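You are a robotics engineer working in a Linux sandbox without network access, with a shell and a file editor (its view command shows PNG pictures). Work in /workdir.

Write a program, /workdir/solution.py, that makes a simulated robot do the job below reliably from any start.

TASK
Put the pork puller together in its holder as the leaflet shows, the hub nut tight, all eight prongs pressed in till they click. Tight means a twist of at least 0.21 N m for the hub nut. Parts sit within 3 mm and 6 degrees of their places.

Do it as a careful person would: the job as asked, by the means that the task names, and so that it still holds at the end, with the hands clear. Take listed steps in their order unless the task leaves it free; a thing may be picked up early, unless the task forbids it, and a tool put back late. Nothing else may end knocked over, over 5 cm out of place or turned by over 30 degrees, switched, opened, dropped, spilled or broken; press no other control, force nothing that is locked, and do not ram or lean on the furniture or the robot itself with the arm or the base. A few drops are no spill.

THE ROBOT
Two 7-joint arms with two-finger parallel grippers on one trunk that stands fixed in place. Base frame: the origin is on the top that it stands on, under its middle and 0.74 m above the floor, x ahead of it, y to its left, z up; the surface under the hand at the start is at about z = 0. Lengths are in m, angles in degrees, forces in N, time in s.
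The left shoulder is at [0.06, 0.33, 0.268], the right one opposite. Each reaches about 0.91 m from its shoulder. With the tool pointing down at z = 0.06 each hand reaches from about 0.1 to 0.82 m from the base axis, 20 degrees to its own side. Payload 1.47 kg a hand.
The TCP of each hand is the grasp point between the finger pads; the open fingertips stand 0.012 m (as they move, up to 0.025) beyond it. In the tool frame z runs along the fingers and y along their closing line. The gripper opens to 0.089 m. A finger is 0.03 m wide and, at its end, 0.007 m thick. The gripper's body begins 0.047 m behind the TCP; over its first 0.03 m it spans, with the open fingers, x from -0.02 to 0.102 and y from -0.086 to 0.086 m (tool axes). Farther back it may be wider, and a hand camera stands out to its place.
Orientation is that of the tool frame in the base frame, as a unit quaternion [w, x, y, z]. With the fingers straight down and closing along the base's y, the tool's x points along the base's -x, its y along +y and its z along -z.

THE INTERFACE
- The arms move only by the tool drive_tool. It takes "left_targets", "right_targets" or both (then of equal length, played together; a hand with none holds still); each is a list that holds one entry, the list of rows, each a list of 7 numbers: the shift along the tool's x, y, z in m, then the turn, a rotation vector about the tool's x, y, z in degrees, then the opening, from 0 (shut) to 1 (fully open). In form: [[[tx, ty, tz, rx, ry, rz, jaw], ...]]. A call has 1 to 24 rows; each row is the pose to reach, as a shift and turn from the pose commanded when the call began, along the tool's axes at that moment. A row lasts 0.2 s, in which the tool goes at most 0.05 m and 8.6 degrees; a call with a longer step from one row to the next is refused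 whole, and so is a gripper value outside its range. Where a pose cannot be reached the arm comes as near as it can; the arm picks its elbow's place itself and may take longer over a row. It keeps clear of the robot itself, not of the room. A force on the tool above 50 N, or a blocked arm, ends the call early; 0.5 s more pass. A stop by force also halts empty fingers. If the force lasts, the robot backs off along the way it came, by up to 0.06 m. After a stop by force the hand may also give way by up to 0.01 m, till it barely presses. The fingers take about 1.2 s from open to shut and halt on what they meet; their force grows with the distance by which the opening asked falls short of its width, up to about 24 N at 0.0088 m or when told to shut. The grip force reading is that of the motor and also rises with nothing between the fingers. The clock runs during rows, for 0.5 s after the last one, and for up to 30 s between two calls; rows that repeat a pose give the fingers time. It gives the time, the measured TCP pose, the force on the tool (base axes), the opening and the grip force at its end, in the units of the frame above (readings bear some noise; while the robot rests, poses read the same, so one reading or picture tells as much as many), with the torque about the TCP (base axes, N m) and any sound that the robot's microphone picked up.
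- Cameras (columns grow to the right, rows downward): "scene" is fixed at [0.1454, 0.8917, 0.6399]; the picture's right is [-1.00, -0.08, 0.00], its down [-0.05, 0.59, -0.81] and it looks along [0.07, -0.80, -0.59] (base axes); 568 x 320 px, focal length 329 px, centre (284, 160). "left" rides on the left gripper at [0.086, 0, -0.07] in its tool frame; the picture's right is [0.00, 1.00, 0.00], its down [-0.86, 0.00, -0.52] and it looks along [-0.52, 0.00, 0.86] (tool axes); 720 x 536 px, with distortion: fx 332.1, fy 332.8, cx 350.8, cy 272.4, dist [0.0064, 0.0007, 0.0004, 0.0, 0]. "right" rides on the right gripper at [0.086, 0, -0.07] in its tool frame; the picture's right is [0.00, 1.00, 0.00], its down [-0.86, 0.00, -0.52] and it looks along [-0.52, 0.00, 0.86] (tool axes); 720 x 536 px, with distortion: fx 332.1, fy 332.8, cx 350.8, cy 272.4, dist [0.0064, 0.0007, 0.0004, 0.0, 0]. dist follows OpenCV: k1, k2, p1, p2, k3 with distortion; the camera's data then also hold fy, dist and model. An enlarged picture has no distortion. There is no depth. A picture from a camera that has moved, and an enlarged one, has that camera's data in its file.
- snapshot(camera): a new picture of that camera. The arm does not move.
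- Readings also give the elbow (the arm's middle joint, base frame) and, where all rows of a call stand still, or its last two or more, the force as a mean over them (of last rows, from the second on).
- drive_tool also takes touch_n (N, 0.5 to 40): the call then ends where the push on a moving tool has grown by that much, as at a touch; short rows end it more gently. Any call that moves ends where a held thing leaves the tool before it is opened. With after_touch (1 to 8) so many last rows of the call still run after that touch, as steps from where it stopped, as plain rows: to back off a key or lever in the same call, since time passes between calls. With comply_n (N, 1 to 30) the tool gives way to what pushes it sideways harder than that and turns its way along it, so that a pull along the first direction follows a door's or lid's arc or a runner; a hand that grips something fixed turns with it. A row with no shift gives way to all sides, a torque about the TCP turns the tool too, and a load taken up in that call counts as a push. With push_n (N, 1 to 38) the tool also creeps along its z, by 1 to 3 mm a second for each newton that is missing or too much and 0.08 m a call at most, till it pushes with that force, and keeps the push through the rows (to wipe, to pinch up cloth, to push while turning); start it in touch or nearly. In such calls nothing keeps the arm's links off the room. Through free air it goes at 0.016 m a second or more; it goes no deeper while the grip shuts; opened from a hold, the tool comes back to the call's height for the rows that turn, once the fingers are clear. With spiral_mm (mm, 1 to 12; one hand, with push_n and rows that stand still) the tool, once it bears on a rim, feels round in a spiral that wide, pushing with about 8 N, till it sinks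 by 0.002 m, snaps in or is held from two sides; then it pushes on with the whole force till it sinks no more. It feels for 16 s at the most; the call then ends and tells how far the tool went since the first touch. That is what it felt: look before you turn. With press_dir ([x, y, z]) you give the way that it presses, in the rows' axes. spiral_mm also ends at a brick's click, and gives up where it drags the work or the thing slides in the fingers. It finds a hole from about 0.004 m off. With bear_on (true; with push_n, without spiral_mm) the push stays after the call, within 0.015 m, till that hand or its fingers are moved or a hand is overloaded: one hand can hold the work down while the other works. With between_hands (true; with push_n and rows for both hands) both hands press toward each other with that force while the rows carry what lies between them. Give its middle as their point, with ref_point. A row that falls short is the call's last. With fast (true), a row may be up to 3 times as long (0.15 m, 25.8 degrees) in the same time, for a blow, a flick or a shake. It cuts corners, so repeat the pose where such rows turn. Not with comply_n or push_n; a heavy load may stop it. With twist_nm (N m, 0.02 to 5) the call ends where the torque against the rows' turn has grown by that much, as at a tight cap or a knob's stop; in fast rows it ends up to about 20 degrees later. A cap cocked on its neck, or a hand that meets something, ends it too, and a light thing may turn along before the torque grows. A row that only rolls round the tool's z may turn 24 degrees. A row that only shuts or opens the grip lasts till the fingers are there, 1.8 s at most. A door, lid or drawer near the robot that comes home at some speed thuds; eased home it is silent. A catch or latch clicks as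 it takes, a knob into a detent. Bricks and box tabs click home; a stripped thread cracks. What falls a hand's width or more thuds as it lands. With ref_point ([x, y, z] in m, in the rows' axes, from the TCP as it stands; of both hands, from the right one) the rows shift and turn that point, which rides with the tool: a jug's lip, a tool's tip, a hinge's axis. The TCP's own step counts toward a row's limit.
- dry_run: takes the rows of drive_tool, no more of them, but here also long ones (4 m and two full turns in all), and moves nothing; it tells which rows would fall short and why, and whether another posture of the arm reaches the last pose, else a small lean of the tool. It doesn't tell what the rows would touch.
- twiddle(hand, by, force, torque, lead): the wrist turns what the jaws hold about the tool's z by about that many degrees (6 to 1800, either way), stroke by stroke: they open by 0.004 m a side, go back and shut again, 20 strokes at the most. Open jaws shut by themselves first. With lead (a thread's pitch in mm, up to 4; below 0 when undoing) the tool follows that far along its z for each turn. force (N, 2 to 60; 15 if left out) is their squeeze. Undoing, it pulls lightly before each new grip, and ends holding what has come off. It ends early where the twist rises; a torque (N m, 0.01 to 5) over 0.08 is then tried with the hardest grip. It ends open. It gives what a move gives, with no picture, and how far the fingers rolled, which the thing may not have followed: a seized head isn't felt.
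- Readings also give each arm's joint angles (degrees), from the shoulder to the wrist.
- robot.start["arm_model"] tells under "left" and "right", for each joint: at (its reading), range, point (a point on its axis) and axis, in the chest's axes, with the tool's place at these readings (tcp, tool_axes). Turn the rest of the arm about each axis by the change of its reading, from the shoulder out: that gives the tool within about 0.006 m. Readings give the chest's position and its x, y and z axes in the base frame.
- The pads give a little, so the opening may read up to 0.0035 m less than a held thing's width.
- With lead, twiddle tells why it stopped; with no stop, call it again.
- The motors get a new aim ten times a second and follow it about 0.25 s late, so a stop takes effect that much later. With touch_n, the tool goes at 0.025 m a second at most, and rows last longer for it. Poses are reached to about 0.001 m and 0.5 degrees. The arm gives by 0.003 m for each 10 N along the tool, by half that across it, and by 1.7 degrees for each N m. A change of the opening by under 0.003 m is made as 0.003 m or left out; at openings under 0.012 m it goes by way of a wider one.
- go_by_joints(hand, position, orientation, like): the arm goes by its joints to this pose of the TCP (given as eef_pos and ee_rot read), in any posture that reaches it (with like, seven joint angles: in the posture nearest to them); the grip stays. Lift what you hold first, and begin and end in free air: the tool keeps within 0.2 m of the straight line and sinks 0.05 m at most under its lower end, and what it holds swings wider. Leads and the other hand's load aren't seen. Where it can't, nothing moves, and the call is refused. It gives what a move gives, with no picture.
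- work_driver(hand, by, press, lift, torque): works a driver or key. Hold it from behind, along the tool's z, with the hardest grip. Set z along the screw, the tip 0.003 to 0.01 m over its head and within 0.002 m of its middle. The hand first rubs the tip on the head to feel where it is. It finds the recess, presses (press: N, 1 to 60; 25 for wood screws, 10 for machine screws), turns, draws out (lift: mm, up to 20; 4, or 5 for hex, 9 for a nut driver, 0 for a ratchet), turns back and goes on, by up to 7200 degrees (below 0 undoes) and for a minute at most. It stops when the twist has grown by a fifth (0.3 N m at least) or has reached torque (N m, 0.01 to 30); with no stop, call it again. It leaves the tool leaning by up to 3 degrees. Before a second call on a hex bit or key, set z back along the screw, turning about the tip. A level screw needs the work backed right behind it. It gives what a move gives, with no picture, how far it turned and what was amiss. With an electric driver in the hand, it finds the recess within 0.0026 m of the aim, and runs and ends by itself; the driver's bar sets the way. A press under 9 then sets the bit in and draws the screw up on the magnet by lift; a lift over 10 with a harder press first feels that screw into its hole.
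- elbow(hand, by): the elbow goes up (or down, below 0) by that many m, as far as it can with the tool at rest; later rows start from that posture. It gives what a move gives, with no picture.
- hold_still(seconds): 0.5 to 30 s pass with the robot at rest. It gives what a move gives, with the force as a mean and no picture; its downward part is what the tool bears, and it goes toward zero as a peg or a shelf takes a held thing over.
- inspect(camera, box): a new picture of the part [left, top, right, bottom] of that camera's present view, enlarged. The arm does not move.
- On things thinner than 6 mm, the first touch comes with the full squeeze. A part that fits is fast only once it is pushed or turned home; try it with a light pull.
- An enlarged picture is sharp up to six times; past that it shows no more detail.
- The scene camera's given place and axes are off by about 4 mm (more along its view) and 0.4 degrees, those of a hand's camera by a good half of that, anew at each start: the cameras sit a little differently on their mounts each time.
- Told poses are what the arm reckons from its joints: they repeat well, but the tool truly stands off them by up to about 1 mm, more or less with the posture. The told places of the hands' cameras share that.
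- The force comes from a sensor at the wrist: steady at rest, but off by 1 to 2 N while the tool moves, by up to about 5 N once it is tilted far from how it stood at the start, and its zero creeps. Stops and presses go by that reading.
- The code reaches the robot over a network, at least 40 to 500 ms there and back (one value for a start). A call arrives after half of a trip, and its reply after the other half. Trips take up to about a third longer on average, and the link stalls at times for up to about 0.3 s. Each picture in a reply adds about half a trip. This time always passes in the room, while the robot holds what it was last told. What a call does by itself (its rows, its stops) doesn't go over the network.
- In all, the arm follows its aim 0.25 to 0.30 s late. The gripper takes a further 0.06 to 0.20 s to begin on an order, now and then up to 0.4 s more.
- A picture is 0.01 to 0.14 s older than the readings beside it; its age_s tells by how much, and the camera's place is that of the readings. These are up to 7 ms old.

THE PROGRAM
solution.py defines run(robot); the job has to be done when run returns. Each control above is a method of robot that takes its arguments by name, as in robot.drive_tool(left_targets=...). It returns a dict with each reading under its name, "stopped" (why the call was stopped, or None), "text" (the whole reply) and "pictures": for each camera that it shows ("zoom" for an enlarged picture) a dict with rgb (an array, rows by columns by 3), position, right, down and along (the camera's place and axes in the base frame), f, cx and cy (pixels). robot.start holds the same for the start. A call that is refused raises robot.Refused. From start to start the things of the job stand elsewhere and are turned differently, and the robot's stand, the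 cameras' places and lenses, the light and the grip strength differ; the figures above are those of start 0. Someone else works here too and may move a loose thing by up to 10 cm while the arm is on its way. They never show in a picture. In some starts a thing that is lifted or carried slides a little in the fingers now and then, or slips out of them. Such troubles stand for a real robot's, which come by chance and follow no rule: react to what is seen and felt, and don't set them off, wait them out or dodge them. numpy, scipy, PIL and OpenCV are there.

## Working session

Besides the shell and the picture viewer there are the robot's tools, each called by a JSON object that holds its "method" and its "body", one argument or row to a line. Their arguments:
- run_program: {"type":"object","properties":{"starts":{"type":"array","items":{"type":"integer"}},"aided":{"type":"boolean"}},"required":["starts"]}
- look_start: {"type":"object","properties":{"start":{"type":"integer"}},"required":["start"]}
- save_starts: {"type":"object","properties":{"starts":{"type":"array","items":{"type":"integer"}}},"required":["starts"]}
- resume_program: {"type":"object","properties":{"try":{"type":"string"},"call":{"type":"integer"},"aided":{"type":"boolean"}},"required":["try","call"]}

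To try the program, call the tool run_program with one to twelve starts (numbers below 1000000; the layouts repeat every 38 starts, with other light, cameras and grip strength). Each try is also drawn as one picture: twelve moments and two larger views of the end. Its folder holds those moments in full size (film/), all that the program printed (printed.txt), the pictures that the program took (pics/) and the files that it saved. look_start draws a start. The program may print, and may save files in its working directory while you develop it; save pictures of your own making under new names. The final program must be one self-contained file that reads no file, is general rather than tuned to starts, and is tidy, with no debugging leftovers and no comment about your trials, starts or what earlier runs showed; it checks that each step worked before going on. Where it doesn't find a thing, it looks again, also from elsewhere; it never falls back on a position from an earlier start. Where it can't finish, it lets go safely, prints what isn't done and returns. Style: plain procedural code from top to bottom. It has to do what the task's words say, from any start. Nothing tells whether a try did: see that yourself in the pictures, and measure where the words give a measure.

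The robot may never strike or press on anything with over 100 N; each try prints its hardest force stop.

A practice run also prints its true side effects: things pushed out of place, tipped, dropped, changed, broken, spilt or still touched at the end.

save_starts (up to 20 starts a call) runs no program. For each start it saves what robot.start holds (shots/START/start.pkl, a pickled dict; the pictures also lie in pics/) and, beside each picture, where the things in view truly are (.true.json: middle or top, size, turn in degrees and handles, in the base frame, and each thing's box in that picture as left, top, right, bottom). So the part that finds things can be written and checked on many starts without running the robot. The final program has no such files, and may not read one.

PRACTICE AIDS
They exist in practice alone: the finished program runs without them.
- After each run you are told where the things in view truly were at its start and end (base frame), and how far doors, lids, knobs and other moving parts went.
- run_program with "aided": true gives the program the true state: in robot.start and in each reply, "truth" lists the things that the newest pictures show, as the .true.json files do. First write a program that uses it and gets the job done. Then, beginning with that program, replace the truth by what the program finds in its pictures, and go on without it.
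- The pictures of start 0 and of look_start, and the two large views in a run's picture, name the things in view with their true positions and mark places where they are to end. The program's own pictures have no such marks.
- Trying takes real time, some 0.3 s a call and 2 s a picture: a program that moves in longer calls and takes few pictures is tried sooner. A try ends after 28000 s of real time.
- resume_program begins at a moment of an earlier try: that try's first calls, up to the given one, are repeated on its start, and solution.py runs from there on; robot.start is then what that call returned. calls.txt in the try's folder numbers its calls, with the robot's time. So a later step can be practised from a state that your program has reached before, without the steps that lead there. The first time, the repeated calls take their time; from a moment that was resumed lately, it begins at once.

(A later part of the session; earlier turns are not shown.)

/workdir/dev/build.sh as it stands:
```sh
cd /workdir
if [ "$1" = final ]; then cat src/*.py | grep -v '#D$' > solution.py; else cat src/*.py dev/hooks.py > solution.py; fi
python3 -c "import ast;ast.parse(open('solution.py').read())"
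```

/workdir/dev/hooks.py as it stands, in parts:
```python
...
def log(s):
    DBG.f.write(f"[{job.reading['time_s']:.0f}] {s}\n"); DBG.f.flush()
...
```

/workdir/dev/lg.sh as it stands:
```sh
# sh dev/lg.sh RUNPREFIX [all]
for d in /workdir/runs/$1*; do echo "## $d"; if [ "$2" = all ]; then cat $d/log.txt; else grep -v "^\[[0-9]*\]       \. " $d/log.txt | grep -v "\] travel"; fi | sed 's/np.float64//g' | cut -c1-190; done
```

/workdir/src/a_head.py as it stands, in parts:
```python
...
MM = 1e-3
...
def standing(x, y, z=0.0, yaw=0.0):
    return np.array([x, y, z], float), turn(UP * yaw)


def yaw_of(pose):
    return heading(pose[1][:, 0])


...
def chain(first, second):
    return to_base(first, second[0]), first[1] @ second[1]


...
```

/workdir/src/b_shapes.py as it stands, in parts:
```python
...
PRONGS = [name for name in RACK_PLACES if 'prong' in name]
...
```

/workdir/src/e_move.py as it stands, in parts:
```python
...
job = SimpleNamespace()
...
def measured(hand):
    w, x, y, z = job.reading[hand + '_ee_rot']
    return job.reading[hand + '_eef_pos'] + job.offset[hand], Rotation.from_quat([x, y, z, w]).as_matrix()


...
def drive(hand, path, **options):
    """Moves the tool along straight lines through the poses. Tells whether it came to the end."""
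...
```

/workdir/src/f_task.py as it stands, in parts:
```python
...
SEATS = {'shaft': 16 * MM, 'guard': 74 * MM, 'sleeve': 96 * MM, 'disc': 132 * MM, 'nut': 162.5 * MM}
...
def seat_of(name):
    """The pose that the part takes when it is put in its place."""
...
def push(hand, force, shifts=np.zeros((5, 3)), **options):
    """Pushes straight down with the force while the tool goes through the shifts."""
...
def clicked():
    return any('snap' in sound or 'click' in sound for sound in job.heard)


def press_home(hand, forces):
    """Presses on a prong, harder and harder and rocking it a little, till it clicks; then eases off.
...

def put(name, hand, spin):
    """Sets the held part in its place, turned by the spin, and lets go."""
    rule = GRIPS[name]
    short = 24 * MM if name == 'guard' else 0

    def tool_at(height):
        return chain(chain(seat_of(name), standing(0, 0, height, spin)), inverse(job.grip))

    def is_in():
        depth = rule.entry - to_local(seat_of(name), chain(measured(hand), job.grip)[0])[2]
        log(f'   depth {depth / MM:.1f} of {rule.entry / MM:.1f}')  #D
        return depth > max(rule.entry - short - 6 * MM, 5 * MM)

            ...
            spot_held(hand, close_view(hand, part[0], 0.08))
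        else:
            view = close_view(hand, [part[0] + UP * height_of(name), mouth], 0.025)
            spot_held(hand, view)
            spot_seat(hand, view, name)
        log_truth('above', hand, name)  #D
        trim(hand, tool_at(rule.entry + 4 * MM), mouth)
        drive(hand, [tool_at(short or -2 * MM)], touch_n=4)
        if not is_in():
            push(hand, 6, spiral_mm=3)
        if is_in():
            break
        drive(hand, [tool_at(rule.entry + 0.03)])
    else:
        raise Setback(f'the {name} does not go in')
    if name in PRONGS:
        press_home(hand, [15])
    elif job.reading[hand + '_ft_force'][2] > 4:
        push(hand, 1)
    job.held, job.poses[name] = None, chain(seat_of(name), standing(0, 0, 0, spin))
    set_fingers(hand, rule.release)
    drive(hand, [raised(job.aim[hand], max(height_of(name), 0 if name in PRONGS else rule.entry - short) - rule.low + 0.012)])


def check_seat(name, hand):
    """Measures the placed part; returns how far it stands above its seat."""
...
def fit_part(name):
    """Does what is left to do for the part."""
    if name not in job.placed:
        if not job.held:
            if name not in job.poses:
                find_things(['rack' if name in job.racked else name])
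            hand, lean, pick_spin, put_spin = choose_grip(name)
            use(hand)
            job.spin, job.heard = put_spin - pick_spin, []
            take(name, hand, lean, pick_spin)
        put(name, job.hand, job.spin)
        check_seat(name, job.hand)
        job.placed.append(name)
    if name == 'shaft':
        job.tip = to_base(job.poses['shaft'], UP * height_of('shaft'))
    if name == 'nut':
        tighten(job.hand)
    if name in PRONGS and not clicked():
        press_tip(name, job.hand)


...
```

```bash
cd /workdir; sh dev/lg.sh 023 | cut -c1-170 
```

```text
## /workdir/runs/023_start6
[518] === short prong 3 state01 call 242
[518] plan short prong 3 ((20.491119037473975), 'right', 0, 225, 45)
[527]    fit#1 v1 rack+ (373.6 -269.0 0.0 y-104.5 t0.0) moved [0.7  0.22 0.  ] q0.71
[527]    fit#2 v1 short prong 3 (329.6 -318.3 15.0 y-104.5 t0.1) moved [-0.05  0.12 -0.05] q0.76
[534]    fit#3 v2 rack+ (373.4 -269.2 0.0 y-104.6 t0.0) moved [-0.19 -0.16  0.  ] q0.56
[534]    fit#4 v2 short prong 3 (329.4 -318.3 14.8 y-104.6 t0.1) moved [-0.03  0.16 -0.15] q0.68
[537]    truth gripped short prong 3: mine-true [ 1.42 -0.49  0.  ] yaw -104.6/-104.0 tilt 0.0/0
[546]    fit#5 v3 short prong 3 (245.2 -77.3 176.7 y179.8 t0.8) moved [ 1.18 -0.56 -1.01] q0.56
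[546]    slide [0.57 1.4  0.99] [ 0.28 -0.21  0.  ] q0.56
[546]    fit#6 v3 disc (271.1 -49.6 131.4 y0.4 t0.1) moved [ 0.4  -0.46 -0.76] q0.64
[546]    truth above short prong 3: mine-true [ 0.6  -0.31 -1.31] yaw 179.8/180.0 tilt 0.8/1
[551]    depth 2.3 of 10.0
[556]    ! stopped in row 5 (right hand): it sank and bears again, or is held from two sides; the commanded pose is now the measured one
[556]    push 6 (241.7 -77.2 184.3 y45.7 t179.7) F[-0.7, -0.2, 1.0] []
[556]    depth 9.2 of 10.0
[558]    push 15 (241.6 -78.1 183.5 y45.7 t179.5) F[-3.5, -2.4, 13.6] []
[562]    ! heard: snap
[562]    push 15 (241.6 -77.9 182.7 y45.7 t179.4) F[-3.1, -2.9, 14.3] ['heard: snap']
[564]    push 1 (241.3 -77.4 182.7 y45.6 t179.7) F[0.1, -0.2, 0.7] ['heard: snap']
[566]    fit#7 v4 short prong 3 (243.6 -76.9 137.2 y-179.6 t0.1) moved [-0.12  0.52 -0.24] q0.75
[566]    truth placed short prong 3: mine-true [ 0.77 -0.4  -0.58] yaw -179.6/-180.0 tilt 0.1/0
[566] === short prong 4 state02 call 271
[566] plan short prong 4 ((18.941130984194505), 'right', 0, 45, 135)
[574]    fit#8 v5 rack+ (373.3 -268.8 0.0 y-104.6 t0.0) moved [-0.08  0.41  0.  ] q0.54
[574]    fit#9 v5 short prong 4 (317.4 -364.7 14.9 y-104.6 t0.1) moved [ 0.24 -0.11 -0.12] q0.76
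[578]    fit#10 v6 rack+ (373.2 -269.1 0.0 y-104.6 t0.0) moved [-0.07 -0.33  0.  ] q0.57
[578]    fit#11 v6 short prong 4 (317.3 -365.0 14.8 y-104.6 t0.1) moved [ 0.18 -0.12 -0.18] q0.68
[583]    truth gripped short prong 4: mine-true [1.36 0.25 0.  ] yaw -104.6/-104.0 tilt 0.0/0
[591]    fit#12 v7 short prong 4 (301.6 -77.9 177.3 y90.5 t0.9) moved [ 1.62 -0.42 -0.13] q0.48
[591]    slide [-0.87  0.76  0.14] [-0.12 -1.01  0.  ] q0.48
[591]    fit#13 v7 disc (271.4 -49.3 131.2 y0.0 t0.0) moved [ 0.24  0.36 -0.17] q0.61
[591]    truth above short prong 4: mine-true [ 0.25  0.39 -0.73] yaw 90.5/91.0 tilt 0.9/0
[594]    depth 8.5 of 10.0
[594]    depth 8.5 of 10.0
[595]    ! heard: snap
[595]    push 15 (299.0 -77.6 181.9 y135.0 t179.2) F[1.0, -2.0, 11.7] ['heard: snap']
[597]    push 1 (298.1 -77.1 182.1 y135.0 t179.2) F[0.0, 0.0, 0.5] ['heard: snap']
[599]    fit#14 v8 short prong 4 (298.6 -76.8 137.2 y90.0 t0.0) moved [-0.31  0.08 -0.01] q0.76
[599]    truth placed short prong 4: mine-true [ 0.96  0.12 -0.8 ] yaw 90.0/90.0 tilt 0.0/0
[599] === long prong 1 state03 call 293
[599] plan long prong 1 ((11.680138652296083), 'right', 0, 165, 45)
[607]    fit#15 v9 rack+ (373.0 -268.6 0.0 y-104.6 t0.0) moved [-0.22  0.51  0.  ] q0.62
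[607]    fit#16 v9 long prong 1 (411.5 -239.9 15.0 y-104.6 t0.0) moved [-0.02  0.07  0.02] q0.68
[614]    fit#17 v10 rack+ (372.9 -268.8 0.0 y-104.6 t0.0) moved [-0.11 -0.23  0.  ] q0.57
[614]    fit#18 v10 long prong 1 (411.4 -240.1 14.9 y-104.6 t0.1) moved [-0.05  0.18 -0.13] q0.61
[616]    truth gripped long prong 1: mine-true [ 1.7  -0.36  0.  ] yaw -104.6/-104.0 tilt 0.0/0
[621]    fit#19 v11 long prong 1 (327.0 -50.6 176.1 y-119.5 t0.3) moved [ 0.75 -0.56 -1.14] q0.57
[621]    slide [0.09 0.9  1.15] [-0.03  0.06 -0.  ] q0.57
[621]    fit#20 v11 disc (270.7 -49.2 131.4 y0.2 t0.1) moved [-0.66  0.08  0.22] q0.67
[621]    truth above long prong 1: mine-true [ 0.78  0.43 -0.94] yaw -119.5/-120.0 tilt 0.3/1
[627]    depth 9.6 of 10.0
[627]    depth 9.6 of 10.0
[628]    ! heard: snap
[628]    push 15 (328.5 -47.9 191.9 y45.4 t179.7) F[2.6, 0.0, 12.1] ['heard: snap']
[630]    push 1 (326.3 -47.7 192.4 y45.3 t179.6) F[-0.1, 0.4, 0.7] ['heard: snap']
[632]    fit#21 v12 long prong 1 (326.6 -48.9 138.3 y-119.8 t0.1) moved [-0.13  0.06  0.88] q0.05
[632]    truth placed long prong 1: mine-true [-2.24 -0.    0.39] yaw -119.8/-120.0 tilt 0.1/1
[632] === long prong 2 state04 call 316
[632] plan long prong 2 ((9.85871152115405), 'right', 0, 165, 45)
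[641]    fit#22 v13 rack+ (373.6 -269.1 0.0 y-104.8 t0.0) moved [ 0.7  -0.29  0.  ] q0.62
[641]    fit#23 v13 long prong 2 (400.0 -287.0 15.0 y-104.8 t0.1) moved [-0.01  0.14 -0.01] q0.69
[646]    fit#24 v14 rack+ (373.8 -269.4 0.0 y-104.9 t0.0) moved [ 0.25 -0.27  0.  ] q0.60
[646]    fit#25 v14 long prong 2 (400.1 -287.3 14.9 y-104.9 t0.1) moved [-0.09  0.14 -0.1 ] q0.60
[648]    truth gripped long prong 2: mine-true [ 0.55 -0.07  0.  ] yaw -104.9/-105.0 tilt 0.0/0
[655]    fit#26 v15 long prong 2 (272.2 6.1 176.5 y-119.8 t0.4) moved [ 0.79 -1.27 -0.86] q0.58
[655]    slide [-0.16  1.53  0.86] [ 0.09 -0.25 -0.  ] q0.58
[655]    fit#27 v15 disc (272.7 -49.6 131.1 y0.3 t0.3) moved [ 2.02 -0.41 -0.32] q0.67
[655]    truth above long prong 2: mine-true [ 0.48  0.16 -0.46] yaw -119.8/-120.0 tilt 0.4/0
[659]    depth 9.4 of 10.0
[659]    depth 9.4 of 10.0
[661]    ! heard: snap
[661]    push 15 (272.0 8.8 191.6 y45.4 t179.0) F[-0.6, 2.9, 12.8] ['heard: snap']
[662]    push 1 (272.2 7.8 192.2 y45.4 t179.3) F[0.1, 0.7, 0.7] ['heard: snap']
[665]    fit#28 v16 long prong 2 (272.3 6.6 139.2 y-119.7 t0.1) moved [-0.26  0.2   1.95] q0.17
[665]    truth placed long prong 2: mine-true [-0.29 -2.67  0.2 ] yaw -119.7/-120.0 tilt 0.3/2
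[665] === long prong 3 state05 call 336
[665] plan long prong 3 ((13.20261698780206), 'right', 0, 165, 45)
[674]    fit#29 v17 rack+ (373.9 -269.3 0.0 y-104.8 t0.0) moved [0.03 0.04 0.  ] q0.65
[674]    fit#30 v17 long prong 3 (387.9 -333.8 15.0 y-104.8 t0.1) moved [0.01 0.13 0.  ] q0.73
[679]    fit#31 v18 rack+ (373.9 -269.5 0.0 y-104.9 t0.0) moved [-0.02 -0.19  0.  ] q0.61
[679]    fit#32 v18 long prong 3 (387.9 -333.9 14.8 y-104.9 t0.2) moved [ 0.01  0.2  -0.19] q0.66
[681]    truth gripped long prong 3: mine-true [ 0.62  0.05 -0.  ] yaw -104.9/-105.0 tilt 0.0/0
[689]    fit#33 v19 long prong 3 (218.8 -50.3 175.9 y-119.8 t0.4) moved [ 0.84 -0.18 -1.04] q0.55
[689]    slide [0.24 0.76 1.03] [ 0.04  0.31 -0.  ] q0.55
[689]    fit#34 v19 disc (272.5 -47.5 131.6 y0.4 t0.5) moved [-0.19  2.06  0.44] q0.54
[689]    truth above long prong 3: mine-true [ 0.06 -0.34 -1.14] yaw -119.8/-120.0 tilt 0.4/0
[695]    depth 8.9 of 10.0
[695]    depth 8.9 of 10.0
[696]    push 15 (215.1 -47.2 193.8 y45.6 t179.0) F[-6.3, 0.0, 13.9] []
[700]    ! heard: snap
[700]    push 15 (214.7 -47.1 192.7 y45.7 t179.3) F[-5.3, -0.9, 13.5] ['heard: snap']
[702]    push 1 (216.4 -47.3 193.6 y45.5 t178.9) F[-1.7, 0.2, 1.0] ['heard: snap']
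[705]    fit#35 v20 long prong 3 (216.8 -48.0 135.1 y-119.6 t0.6) moved [ 0.23 -0.09 -2.84] q0.09
[705]    truth placed long prong 3: mine-true [ 2.86 -0.74 -0.04] yaw -119.6/-120.0 tilt 0.5/1
[705] === long prong 4 state06 call 359
[705] plan long prong 4 ((12.403801880556633), 'right', 0, 90, 45)
[712]    fit#36 v21 rack+ (374.0 -269.7 0.0 y-104.7 t0.0) moved [ 0.17 -0.21  0.  ] q0.70
[712]    fit#37 v21 long prong 4 (376.2 -380.7 15.0 y-104.7 t0.1) moved [0.11 0.09 0.03] q0.72
[719]    fit#38 v22 rack+ (373.8 -269.9 0.0 y-104.6 t0.0) moved [-0.22 -0.11  0.  ] q0.65
[719]    fit#39 v22 long prong 4 (376.0 -380.8 14.9 y-104.6 t0.1) moved [ 0.09  0.07 -0.08] q0.62
[721]    truth gripped long prong 4: mine-true [ 0.95  0.17 -0.  ] yaw -104.6/-105.0 tilt 0.0/0
[725]    fit#40 v23 long prong 4 (273.6 -105.5 177.7 y-44.5 t0.9) moved [-0.05 -1.33 -0.42] q0.55
[725]    slide [-0.79  0.81  0.42] [-0.11 -0.26 -0.  ] q0.55
[725]    fit#41 v23 disc (270.8 -47.6 131.4 y-0.1 t0.6) moved [-1.76 -0.05 -0.18] q0.59
[725]    truth above long prong 4: mine-true [ 1.12 -0.19 -0.32] yaw -44.5/-45.0 tilt 0.9/1
[730]    depth 8.5 of 10.0
[730]    depth 8.5 of 10.0
[732]    push 15 (271.0 -103.5 194.1 y45.0 t179.5) F[-0.6, -5.3, 14.0] []
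[736]    ! heard: snap
[736]    push 15 (270.9 -103.7 192.9 y45.0 t179.6) F[-0.5, -5.1, 14.2] ['heard: snap']
[738]    push 1 (270.7 -102.7 193.6 y45.0 t179.6) F[-0.1, 0.1, -1.9] ['heard: snap']
[740]    fit#42 v24 long prong 4 (270.7 -103.3 134.5 y-45.1 t0.9) moved [-0.06  0.24 -3.42] q0.13
[740]    truth placed long prong 4: mine-true [ 0.97  2.82 -0.1 ] yaw -45.1/-45.0 tilt 0.6/0
[747] end real 220s cpu 24s
```

```bash
cd /workdir; python3 - <<'E'
p='src/f_task.py'; s=open(p).read()
s=s.replace('''        press_home(hand, [15])
''','''        press_home(hand, [15])
        if clicked():
            set_upright(name, hand, spin)
''')
s=s.replace('''def put(name, hand, spin):''','''def set_upright(name, hand, spin):
    """Leads the clicked prong back to its place over the holder, since the shaft tilts and turns in its play."""
    holder = job.poses['holder']
    job.poses['disc'] = standing(*holder[0][:2], SEATS['disc'], yaw_of(holder))
    job.poses.update({other: seat_of(other) for other in PRONGS if other in job.placed})
    shift = seat_of(name)[0] - chain(measured(hand), job.grip)[0]
    log(f'   upright {shift / MM}')  #D
    drive(hand, [(job.aim[hand][0] + shift * [1, 1, 0], job.aim[hand][1])])


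def put(name, hand, spin):''')
s=s.replace("set_upright(name, hand, spin)","set_upright(name, hand)")
s=s.replace('''        check_seat(name, job.hand)
        job.placed''','''        if name not in PRONGS:
            check_seat(name, job.hand)
        job.placed''')
s=s.replace('''        if not is_in():
            push(hand, 6, spiral_mm=3)
        if is_in():
            break
''','''        if is_in():
            break
        push(hand, 6, spiral_mm=3)
        if is_in():
            break
''')
open(p,'w').write(s)
E
sh dev/build.sh
```

```text
(no output)
```

{"method": "run_program", "body": {
  "starts": [0,1,7,10,17,21,29,36],
  "aided": true
}}

```text
start 0: the program ran to its end; ended at 624 s after 299 calls; force stops 0; side effects: none; picture: runs/024_start0/film.png
truly, at the start (base frame, m): drive shaft middle [0.304, -0.128, 0.092], turned -105.0 degrees; splash guard middle [0.316, 0.209, 0.011], turned 164.0 degrees; spacer sleeve middle [0.346, 0.391, 0.018], turned 82.0 degrees; prong disc middle [0.205, 0.409, 0.012], turned -109.0 degrees; hub nut middle [0.444, 0.169, 0.009], turned -92.0 degrees; long prong middle [0.304, -0.245, 0.054], turned -105.0 degrees; long prong middle [0.292, -0.291, 0.054], turned -105.0 degrees; long prong middle [0.28, -0.338, 0.054], turned -105.0 degrees; short prong middle [0.258, -0.183, 0.043], turned -105.0 degrees; short prong middle [0.246, -0.23, 0.043], turned -105.0 degrees; short prong middle [0.234, -0.276, 0.043], turned -105.0 degrees; short prong middle [0.222, -0.323, 0.043], turned -105.0 degrees; leaflet middle [0.614, 0.026, 0.133], turned -99.0 degrees; drying rack middle [0.278, -0.227, 0.022], turned -105.0 degrees
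truly, at the end (base frame, m): drive shaft middle [0.27, 0.05, 0.094], turned -90.0 degrees; splash guard middle [0.271, 0.049, 0.085], turned 136.0 degrees; spacer sleeve middle [0.271, 0.05, 0.114], turned 100.0 degrees; prong disc middle [0.271, 0.049, 0.144], turned -109.0 degrees; hub nut middle [0.27, 0.05, 0.165], turned -75.0 degrees; long prong middle [0.316, -0.198, 0.054], turned -105.0 degrees; long prong middle [0.304, -0.245, 0.054], turned -105.0 degrees; long prong middle [0.292, -0.291, 0.054], turned -105.0 degrees; long prong middle [0.28, -0.338, 0.054], turned -105.0 degrees; short prong middle [0.305, 0.067, 0.166], turned -28.0 degrees; short prong middle [0.221, 0.048, 0.143], turned 141.0 degrees; short prong middle [0.234, -0.276, 0.043], turned -105.0 degrees; short prong middle [0.222, -0.322, 0.043], turned -105.0 degrees; drying rack middle [0.278, -0.227, 0.022], turned -105.0 degrees; leaflet middle [0.614, 0.026, 0.133], turned -99.0 degrees
the sleeve is not where it was
the short prong 2 did not click
the short prong 2 did not click
the short prong 2 did not click
the short prong 2 did not click

start 1: the program ran to its end; ended at 679 s after 265 calls; force stops 0; side effects: none; picture: runs/024_start1/film.png
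truly, at the start (base frame, m): drive shaft middle [0.14, -0.003, 0.092], turned -78.0 degrees; splash guard middle [0.294, 0.345, 0.011], turned 153.0 degrees; spacer sleeve middle [0.417, 0.599, 0.018], turned 15.0 degrees; prong disc middle [0.214, 0.612, 0.012], turned -180.0 degrees; hub nut middle [0.441, 0.419, 0.009], turned 54.0 degrees; long prong middle [0.183, -0.061, 0.054], turned -78.0 degrees; long prong middle [0.192, -0.108, 0.054], turned -78.0 degrees; long prong middle [0.202, -0.155, 0.054], turned -78.0 degrees; long prong middle [0.211, -0.202, 0.054], turned -78.0 degrees; leaflet middle [0.592, 0.164, 0.133], turned -89.0 degrees; drying rack middle [0.161, -0.103, 0.022], turned -78.0 degrees
truly, at the end (base frame, m): drive shaft middle [0.27, 0.15, 0.094], turned -90.0 degrees; splash guard middle [0.27, 0.15, 0.085], turned 112.0 degrees; spacer sleeve middle [0.27, 0.149, 0.114], turned 9.0 degrees; prong disc middle [0.271, 0.149, 0.144], turned 161.0 degrees; hub nut middle [0.27, 0.15, 0.165], turned 48.0 degrees; long prong middle [0.183, -0.061, 0.054], turned -78.0 degrees; long prong middle [0.192, -0.108, 0.054], turned -78.0 degrees; long prong middle [0.202, -0.155, 0.054], turned -78.0 degrees; long prong middle [0.211, -0.202, 0.054], turned -78.0 degrees; short prong middle [0.305, 0.167, 0.166], turned 57.0 degrees; short prong middle [0.225, 0.153, 0.143], turned -38.0 degrees; short prong middle [0.143, -0.167, 0.043], turned -78.0 degrees; short prong middle [0.153, -0.214, 0.043], turned -78.0 degrees; drying rack middle [0.161, -0.104, 0.022], turned -78.0 degrees; leaflet middle [0.592, 0.164, 0.133], turned -89.0 degrees
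the short prong 2 did not click
the short prong 2 did not click
the short prong 2 did not click
the short prong 2 did not click

start 7: the program ran to its end; ended at 655 s after 270 calls; force stops 0; side effects: none; picture: runs/024_start7/film.png
truly, at the start (base frame, m): drive shaft middle [0.296, -0.12, 0.092], turned -80.0 degrees; splash guard middle [0.058, 0.163, 0.011], turned -25.0 degrees; spacer sleeve middle [0.318, 0.263, 0.018], turned -55.0 degrees; prong disc middle [0.28, 0.433, 0.012], turned 13.0 degrees; hub nut middle [0.343, 0.143, 0.009], turned 80.0 degrees; long prong middle [0.337, -0.178, 0.054], turned -80.0 degrees; long prong middle [0.346, -0.225, 0.054], turned -80.0 degrees; long prong middle [0.354, -0.273, 0.054], turned -80.0 degrees; long prong middle [0.363, -0.32, 0.054], turned -80.0 degrees; short prong middle [0.278, -0.189, 0.043], turned -80.0 degrees; short prong middle [0.287, -0.236, 0.043], turned -80.0 degrees; short prong middle [0.295, -0.283, 0.043], turned -80.0 degrees; short prong middle [0.304, -0.33, 0.043], turned -80.0 degrees; leaflet middle [0.575, 0.04, 0.133], turned -91.0 degrees; drying rack middle [0.314, -0.22, 0.022], turned -80.0 degrees
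truly, at the end (base frame, m): drive shaft middle [0.22, 0.0, 0.094], turned -90.0 degrees; splash guard middle [0.221, 0.0, 0.085], turned -38.0 degrees; spacer sleeve middle [0.221, 0.0, 0.114], turned -73.0 degrees; prong disc middle [0.22, -0.001, 0.144], turned -24.0 degrees; hub nut middle [0.22, 0.0, 0.165], turned 102.0 degrees; long prong middle [0.336, -0.179, 0.054], turned -79.0 degrees; long prong middle [0.345, -0.226, 0.054], turned -79.0 degrees; long prong middle [0.354, -0.273, 0.054], turned -79.0 degrees; long prong middle [0.362, -0.32, 0.054], turned -79.0 degrees; short prong middle [0.257, 0.013, 0.166], turned 54.0 degrees; short prong middle [0.049, 0.222, 0.006], turned -72.0 degrees; short prong middle [0.295, -0.284, 0.043], turned -79.0 degrees; short prong middle [0.303, -0.331, 0.043], turned -79.0 degrees; drying rack middle [0.313, -0.221, 0.022], turned -79.0 degrees; leaflet middle [0.575, 0.04, 0.133], turned -91.0 degrees
the short prong 2 did not click
the short prong 2 did not click
the short prong 2 did not click
the short prong 2 did not click

start 10: the program ran to its end; ended at 911 s after 381 calls; force stops 0; side effects: none; picture: runs/024_start10/film.png
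truly, at the start (base frame, m): drive shaft middle [0.242, -0.203, 0.092], turned -94.0 degrees; splash guard middle [0.214, 0.153, 0.011], turned -94.0 degrees; spacer sleeve middle [0.345, 0.165, 0.018], turned -41.0 degrees; prong disc middle [0.221, 0.373, 0.012], turned -110.0 degrees; hub nut middle [0.543, 0.35, 0.009], turned 146.0 degrees; long prong middle [0.267, -0.27, 0.054], turned -94.0 degrees; long prong middle [0.264, -0.318, 0.054], turned -94.0 degrees; long prong middle [0.26, -0.366, 0.054], turned -94.0 degrees; long prong middle [0.256, -0.414, 0.054], turned -94.0 degrees; short prong middle [0.207, -0.265, 0.043], turned -94.0 degrees; short prong middle [0.204, -0.313, 0.043], turned -94.0 degrees; short prong middle [0.2, -0.361, 0.043], turned -94.0 degrees; short prong middle [0.196, -0.409, 0.043], turned -94.0 degrees; leaflet middle [0.537, -0.174, 0.133], turned -105.0 degrees; drying rack middle [0.234, -0.305, 0.022], turned -94.0 degrees
truly, at the end (base frame, m): drive shaft middle [0.27, -0.05, 0.094], turned -90.0 degrees; splash guard middle [0.27, -0.05, 0.085], turned -96.0 degrees; spacer sleeve middle [0.27, -0.05, 0.114], turned -71.0 degrees; prong disc middle [0.269, -0.05, 0.144], turned 180.0 degrees; hub nut middle [0.27, -0.05, 0.165], turned 67.0 degrees; long prong middle [0.325, -0.05, 0.177], turned -60.0 degrees; long prong middle [0.269, 0.006, 0.177], turned -105.0 degrees; long prong middle [0.213, -0.05, 0.177], turned 1.0 degrees; long prong middle [0.269, -0.106, 0.177], turned -122.0 degrees; short prong middle [0.297, -0.022, 0.166], turned -92.0 degrees; short prong middle [0.242, -0.022, 0.166], turned -30.0 degrees; short prong middle [0.242, -0.077, 0.166], turned 60.0 degrees; short prong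 middle [0.297, -0.077, 0.166], turned -91.0 degrees

start 17: the program ran to its end; ended at 709 s after 362 calls; force stops 0; side effects: none; picture: runs/024_start17/film.png
truly, at the start (base frame, m): drive shaft middle [0.153, 0.012, 0.092], turned -68.0 degrees; splash guard middle [0.223, 0.304, 0.011], turned -72.0 degrees; spacer sleeve middle [0.324, 0.028, 0.018], turned -45.0 degrees; prong disc middle [0.237, 0.514, 0.012], turned 142.0 degrees; hub nut middle [0.452, 0.325, 0.009], turned -8.0 degrees; long prong middle [0.205, -0.037, 0.054], turned -68.0 degrees; long prong middle [0.223, -0.081, 0.054], turned -68.0 degrees; long prong middle [0.241, -0.126, 0.054], turned -68.0 degrees; long prong middle [0.259, -0.17, 0.054], turned -68.0 degrees; short prong middle [0.149, -0.059, 0.043], turned -68.0 degrees; short prong middle [0.167, -0.104, 0.043], turned -68.0 degrees; short prong middle [0.185, -0.148, 0.043], turned -68.0 degrees; short prong middle [0.203, -0.193, 0.043], turned -68.0 degrees; leaflet middle [0.565, 0.044, 0.133], turned -71.0 degrees
truly, at the end (base frame, m): drive shaft middle [0.27, 0.15, 0.094], turned 0.0 degrees; splash guard middle [0.27, 0.15, 0.085], turned -104.0 degrees; spacer sleeve middle [0.27, 0.15, 0.114], turned -15.0 degrees; prong disc middle [0.271, 0.15, 0.144], turned 90.0 degrees; hub nut middle [0.27, 0.15, 0.165], turned -174.0 degrees; long prong middle [0.327, 0.15, 0.177], turned -45.0 degrees; long prong middle [0.271, 0.206, 0.177], turned -46.0 degrees; long prong middle [0.215, 0.15, 0.177], turned -45.0 degrees; long prong middle [0.27, 0.094, 0.177], turned -61.0 degrees; short prong middle [0.298, 0.178, 0.166], turned 88.0 degrees; short prong middle [0.243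, 0.178, 0.166], turned 90.0 degrees; short prong middle [0.243, 0.123, 0.166], turned -1.0 degrees; short prong middle [0.298, 0.123, 0.166], turned -120.0 degrees

start 21: the program ran to its end; ended at 700 s after 281 calls; force stops 0; side effects: none; picture: runs/024_start21/film.png
truly, at the start (base frame, m): drive shaft middle [0.208, 0.09, 0.092], turned -109.0 degrees; splash guard middle [0.305, 0.453, 0.011], turned 7.0 degrees; spacer sleeve middle [0.099, 0.427, 0.018], turned -145.0 degrees; prong disc middle [0.291, 0.684, 0.012], turned -93.0 degrees; hub nut middle [0.432, 0.615, 0.009], turned 82.0 degrees; long prong middle [0.216, 0.019, 0.054], turned -109.0 degrees; long prong middle [0.201, -0.027, 0.054], turned -109.0 degrees; long prong middle [0.185, -0.072, 0.054], turned -109.0 degrees; long prong middle [0.17, -0.118, 0.054], turned -109.0 degrees; leaflet middle [0.597, 0.227, 0.133], turned -80.0 degrees; drying rack middle [0.175, -0.007, 0.022], turned -109.0 degrees
truly, at the end (base frame, m): drive shaft middle [0.27, 0.25, 0.094], turned -91.0 degrees; splash guard middle [0.27, 0.249, 0.085], turned -37.0 degrees; spacer sleeve middle [0.271, 0.25, 0.114], turned -151.0 degrees; prong disc middle [0.27, 0.249, 0.144], turned -114.0 degrees; hub nut middle [0.27, 0.25, 0.165], turned 51.0 degrees; long prong middle [0.216, 0.019, 0.054], turned -109.0 degrees; long prong middle [0.2, -0.026, 0.054], turned -109.0 degrees; long prong middle [0.185, -0.072, 0.054], turned -109.0 degrees; long prong middle [0.17, -0.117, 0.054], turned -109.0 degrees; short prong middle [0.307, 0.263, 0.166], turned -39.0 degrees; short prong middle [0.192, 0.255, 0.006], turned -157.0 degrees; short prong middle [0.128,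 -0.052, 0.043], turned -109.0 degrees; short prong middle [0.113, -0.098, 0.043], turned -109.0 degrees; drying rack middle [0.175, -0.007, 0.022], turned -109.0 degrees; leaflet middle [0.597, 0.227, 0.133], turned -80.0 degrees
the short prong 2 did not click
the short prong 2 did not click
the short prong 2 did not click
the short prong 2 did not click

start 29: the program ran to its end; ended at 226 s after 112 calls; force stops 0; side effects: none; picture: runs/024_start29/film.png
truly, at the start (base frame, m): drive shaft middle [0.405, -0.044, 0.092], turned -103.0 degrees; splash guard middle [0.465, 0.459, 0.011], turned 18.0 degrees; spacer sleeve middle [0.155, 0.271, 0.018], turned 90.0 degrees; hub nut middle [0.438, 0.249, 0.009], turned -86.0 degrees; long prong middle [0.42, -0.114, 0.054], turned -103.0 degrees; long prong middle [0.409, -0.16, 0.054], turned -103.0 degrees; long prong middle [0.398, -0.207, 0.054], turned -103.0 degrees; long prong middle [0.388, -0.254, 0.054], turned -103.0 degrees; short prong middle [0.361, -0.1, 0.043], turned -103.0 degrees; short prong middle [0.351, -0.147, 0.043], turned -103.0 degrees; short prong middle [0.34, -0.194, 0.043], turned -103.0 degrees; short prong middle [0.329, -0.241, 0.043], turned -103.0 degrees; drying rack middle [0.382, -0.144, 0.022], turned -103.0 degrees; leaflet middle [0.616, 0.086, 0.133], turned -95.0 degrees
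truly, at the end (base frame, m): drive shaft middle [0.27, 0.15, 0.094], turned -90.0 degrees; splash guard middle [0.27, 0.15, 0.085], turned -42.0 degrees; spacer sleeve middle [0.155, 0.271, 0.018], turned 90.0 degrees; prong disc middle [0.148, 0.575, 0.012], turned 165.0 degrees; hub nut middle [0.438, 0.249, 0.009], turned -86.0 degrees; long prong middle [0.42, -0.114, 0.054], turned -103.0 degrees; long prong middle [0.409, -0.16, 0.054], turned -103.0 degrees; long prong middle [0.398, -0.207, 0.054], turned -103.0 degrees; long prong middle [0.388, -0.254, 0.054], turned -103.0 degrees; short prong middle [0.361, -0.1, 0.043], turned -103.0 degrees; short prong middle [0.35, -0.147, 0.043], turned -103.0 degrees; short prong middle [0.34, -0.194, 0.043], turned -103.0 degrees; short prong middle [0.329, -0.241, 0.043], turned -103.0 degrees
the left hand did not get where it was sent
the left hand did not get where it was sent
the left hand did not get where it was sent
the left hand did not get where it was sent

start 36: the program ran to its end; ended at 309 s after 166 calls; force stops 0; side effects: none; picture: runs/024_start36/film.png
truly, at the start (base frame, m): drive shaft middle [0.171, -0.427, 0.092], turned -78.0 degrees; splash guard middle [0.16, -0.065, 0.011], turned 174.0 degrees; spacer sleeve middle [0.354, -0.063, 0.018], turned 138.0 degrees; prong disc middle [0.357, 0.177, 0.012], turned -118.0 degrees; hub nut middle [0.442, -0.044, 0.009], turned 96.0 degrees; long prong middle [0.214, -0.484, 0.054], turned -78.0 degrees; long prong middle [0.224, -0.531, 0.054], turned -78.0 degrees; long prong middle [0.234, -0.578, 0.054], turned -78.0 degrees; long prong middle [0.245, -0.625, 0.054], turned -78.0 degrees; short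 prong middle [0.155, -0.497, 0.043], turned -78.0 degrees; short prong middle [0.166, -0.544, 0.043], turned -78.0 degrees; short prong middle [0.176, -0.591, 0.043], turned -78.0 degrees; short prong middle [0.186, -0.638, 0.043], turned -78.0 degrees; leaflet middle [0.585, -0.254, 0.133], turned -89.0 degrees; drying rack middle [0.193, -0.527, 0.022], turned -78.0 degrees
truly, at the end (base frame, m): drive shaft middle [0.249, -0.363, 0.092], turned -47.0 degrees; splash guard middle [0.16, -0.065, 0.011], turned 174.0 degrees; spacer sleeve middle [0.354, -0.063, 0.018], turned 138.0 degrees; prong disc middle [0.357, 0.177, 0.012], turned -118.0 degrees; hub nut middle [0.442, -0.044, 0.009], turned 96.0 degrees; long prong middle [0.283, -0.424, 0.054], turned -101.0 degrees; long prong middle [0.282, -0.472, 0.054], turned -79.0 degrees; long prong middle [0.282, -0.52, 0.054], turned -79.0 degrees; long prong middle [0.282, -0.568, 0.054], turned -79.0 degrees; short prong middle [0.223, -0.424, 0.043], turned -76.0 degrees; short prong middle [0.223, -0.472, 0.043], turned -101.0 degrees; short prong middle [0.222, -0.52, 0.043], turned -103.0 degrees; short prong middle [0.209, -0.544, 0.025], turned -167.0 degrees; peg board middle [0.325, 0.775, 0.015], turned -90.0 degrees; gear motor middle [0.445, 0.91, 0.063], turned -90.0 degrees
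the shaft slipped out of the fingers
not found: shaft
not found: shaft
not found: shaft
```

```bash
cd /workdir; for s in 0 1 7 21 10 17; do sh dev/lg.sh 024_start$s | grep -A14 "twiddle.*stopped" | grep -v "truth\|plan" | cut -c1-170 | head -12; echo; done; tail -1 runs/024_start*/log.txt | grep end
```

```text
[434]    twiddle : 62.0 strokes: 2 stopped: the twist at the wrist rose to the torque asked for(269.4 49.7 184.5 y-80.0 t179.9)
[436]    fit#40 v47 nut (270.2 49.8 155.7 y-15.1 t0.1) moved [ 0.29  0.01 -0.43] q0.87
[442]    ! stopped in row 3 (left hand): the torque grew by the amount asked; the commanded pose is now the measured one
[442]    twist 0.01 0.1 (269.6 49.5 184.2 y-54.0 t179.9) 23.5 stopped in row 3 (left hand): the torque grew by the amount asked; the commanded pose is now the measured on
[444]    fit#41 v48 disc (270.1 49.8 132.2 y-93.4 t0.0) moved [ 0.11 -0.19  0.22] q0.71
[444] === short prong 1 state07 call 206
[460]    fit#42 v49 rack+ (278.2 -226.8 -0.0 y-104.7 t0.0) moved [-0.12  0.13 -0.  ] q0.61
[460]    fit#43 v49 short prong 1 (258.5 -183.0 15.0 y-104.7 t0.0) moved [-0.03  0.04  0.  ] q0.75
[465]    fit#44 v50 rack+ (278.3 -226.7 -0.0 y-104.8 t0.0) moved [0.11 0.15 0.  ] q0.56
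[465]    fit#45 v50 short prong 1 (258.7 -183.0 15.2 y-104.8 t0.1) moved [-0.05 -0.12  0.15] q0.76
[470]    fit#46 v51 short prong 1 (297.4 22.6 178.7 y-90.0 t0.3) moved [ 1.37 -0.24  0.25] q0.49

[455]    twiddle : 1076.0 strokes: 8 stopped: the twist at the wrist rose to the torque asked for(269.3 150.9 184.6 y-170.7 t179.3)
[461]    fit#38 v39 nut (269.9 148.9 155.9 y-60.1 t0.1) moved [ 0.07 -0.16 -3.65] q0.83
[469]    ! stopped in row 6 (left hand): the torque grew by the amount asked; the commanded pose is now the measured one
[469]    twist -0.02 0.09000000000000001 (270.1 149.5 184.6 y-44.3 t179.6) 28.0 stopped in row 6 (left hand): the torque grew by the amount asked; the commanded pose is n
[472]    fit#39 v40 disc (270.5 149.0 131.8 y-93.6 t0.1) moved [ 0.67  0.28 -0.18] q0.76
[472] === short prong 1 state06 call 171
[481]    fit#40 v41 rack+ (160.1 -103.6 0.0 y-78.3 t0.0) moved [-0.44  0.35  0.  ] q0.66
[481]    fit#41 v41 short prong 1 (123.0 -73.2 15.0 y-78.3 t0.1) moved [-0.05 -0.09 -0.04] q0.77
[486]    fit#42 v42 rack+ (160.0 -103.6 0.0 y-78.2 t0.0) moved [-0.09 -0.    0.  ] q0.60
[486]    fit#43 v42 short prong 1 (122.9 -73.3 14.9 y-78.2 t0.1) moved [-0.06 -0.1  -0.11] q0.72
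[499]    fit#44 v43 short prong 1 (297.2 120.2 176.6 y-0.2 t0.3) moved [-0.76 -0.99 -0.44] q0.59
--

[442]    twiddle : 163.0 strokes: 5 stopped: the twist at the wrist rose to the torque asked for(220.3 -1.2 183.3 y-52.8 t179.9)
[444]    fit#39 v40 nut (221.0 -0.4 155.5 y-30.1 t0.1) moved [ 0.07  0.04 -0.17] q0.78
[455]    ! stopped in row 15 (left hand): the torque grew by the amount asked; the commanded pose is now the measured one
[455]    twist 0.01 0.13 (219.9 -0.8 184.2 y-77.5 t179.7) 27.4 stopped in row 15 (left hand): the torque grew by the amount asked; the commanded pose is now the measured 
[457]    fit#40 v41 disc (221.7 -0.3 131.5 y-92.3 t0.1) moved [ 0.67  0.34 -0.45] q0.72
[457] === short prong 1 state06 call 172
[474]    fit#41 v42 rack+ (315.7 -221.0 0.0 y-79.8 t0.0) moved [ 0.7  -0.22  0.  ] q0.55
[474]    fit#42 v42 short prong 1 (279.4 -189.4 15.0 y-79.8 t0.0) moved [-0.04  0.12  0.03] q0.76
[481]    fit#43 v43 rack+ (315.6 -221.0 0.0 y-79.8 t0.0) moved [-0.11 -0.01  0.  ] q0.63
[481]    fit#44 v43 short prong 1 (279.4 -189.5 15.1 y-79.8 t0.0) moved [0.04 0.02 0.06] q0.67
[488]    fit#45 v44 short prong 1 (248.7 -29.5 177.9 y-0.1 t0.3) moved [ 0.29 -1.16 -0.06] q0.53

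[445]    twiddle : 1045.0 strokes: 8 stopped: the twist at the wrist rose to the torque asked for(270.7 250.3 184.1 y-140.4 t179.4)
[451]    fit#38 v39 nut (271.5 249.2 156.0 y-60.0 t0.1) moved [ 0.21  0.1  -3.64] q0.83
[463]    twist 0.01 0.16999999999999998 (270.9 249.1 184.1 y-40.9 t179.7) 27.8 None
[468]    fit#39 v40 nut (271.4 248.9 155.9 y-60.0 t0.0) moved [ 0.12 -0.17 -0.11] q0.83
[486]    ! stopped: the twist at the wrist rose to the torque asked for
[486]    twiddle : 28.0 strokes: 2 stopped: the twist at the wrist rose to the torque asked for(271.1 248.2 184.6 y-50.9 t179.7)
[489]    fit#40 v41 nut (271.5 249.0 155.8 y-60.0 t0.0) moved [ 0.21 -0.03 -0.02] q0.78
[497]    ! stopped in row 7 (left hand): the torque grew by the amount asked; the commanded pose is now the measured one
[497]    twist 0.01 0.01 (270.7 249.2 184.3 y-25.7 t179.9) 28.0 stopped in row 7 (left hand): the torque grew by the amount asked; the commanded pose is now the measured 
[499]    fit#41 v42 disc (272.2 249.3 132.1 y-92.7 t0.1) moved [0.46 0.23 0.06] q0.73
[499] === short prong 1 state06 call 190
[508]    fit#42 v43 rack+ (176.8 -8.0 -0.0 y-108.5 t0.0) moved [0.02 0.35 0.  ] q0.65

[510]    twiddle : 429.0 strokes: 5 stopped: the twist at the wrist rose to the torque asked for(270.6 -49.5 185.0 y-74.0 t179.9)
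[514]    fit#39 v40 nut (270.4 -50.2 156.7 y-60.2 t0.1) moved [-0.02 -0.42 -0.07] q0.84
[524]    ! stopped in row 13 (left hand): the torque grew by the amount asked; the commanded pose is now the measured one
[524]    twist -0.01 0.12 (270.6 -49.4 185.2 y-72.2 t179.8) 20.2 stopped in row 13 (left hand): the torque grew by the amount asked; the commanded pose is now the measure
[527]    fit#40 v41 disc (270.1 -50.1 132.8 y-3.2 t0.2) moved [-0.43 -0.39  0.77] q0.71
[527] === short prong 1 state06 call 199
[544]    fit#41 v42 rack+ (235.3 -304.1 0.0 y-94.5 t0.0) moved [0.51 0.4  0.  ] q0.69
[544]    fit#42 v42 short prong 1 (208.3 -264.4 14.9 y-94.5 t0.0) moved [ 0.05  0.09 -0.05] q0.74
[549]    fit#43 v43 rack+ (235.0 -304.5 0.0 y-94.5 t0.0) moved [-0.33 -0.46  0.  ] q0.52
[549]    fit#44 v43 short prong 1 (207.8 -264.8 15.1 y-94.5 t0.0) moved [-0.02  0.11  0.11] q0.66
[558]    fit#45 v44 short prong 1 (298.2 -22.6 178.4 y-90.5 t0.2) moved [-0.58 -0.27  0.37] q0.56

[386]    twiddle : 1071.0 strokes: 9 stopped: the twist at the wrist rose to the torque asked for(270.6 148.8 184.5 y-167.8 t179.1)
[390]    fit#38 v39 nut (270.7 150.0 155.9 y-150.2 t0.0) moved [ 0.32  0.06 -3.22] q0.83
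[396]    ! stopped in row 6 (left hand): the torque grew by the amount asked; the commanded pose is now the measured one
[396]    twist 0.01 0.060000000000000005 (270.0 149.9 184.4 y-44.0 t179.7) 24.7 stopped in row 6 (left hand): the torque grew by the amount asked; the commanded pose is n
[398]    fit#39 v40 disc (271.1 150.1 131.8 y-2.8 t0.1) moved [ 0.06  0.21 -0.16] q0.73
[398] === short prong 1 state06 call 171
[406]    fit#40 v41 rack+ (191.7 -82.5 0.0 y-68.1 t0.0) moved [0.08 0.11 0.  ] q0.66
[406]    fit#41 v41 short prong 1 (149.8 -59.1 15.0 y-68.1 t0.0) moved [ 0.03 -0.07 -0.03] q0.77
[410]    fit#42 v42 rack+ (191.3 -82.2 0.0 y-68.1 t0.0) moved [-0.39  0.26  0.  ] q0.68
[410]    fit#43 v42 short prong 1 (149.4 -58.8 15.0 y-68.1 t0.0) moved [ 0.02 -0.05 -0.04] q0.71
[419]    fit#44 v43 short prong 1 (297.5 179.3 177.4 y89.9 t0.6) moved [-0.66  0.82 -0.59] q0.46
tail: option used in invalid context -- 1
```

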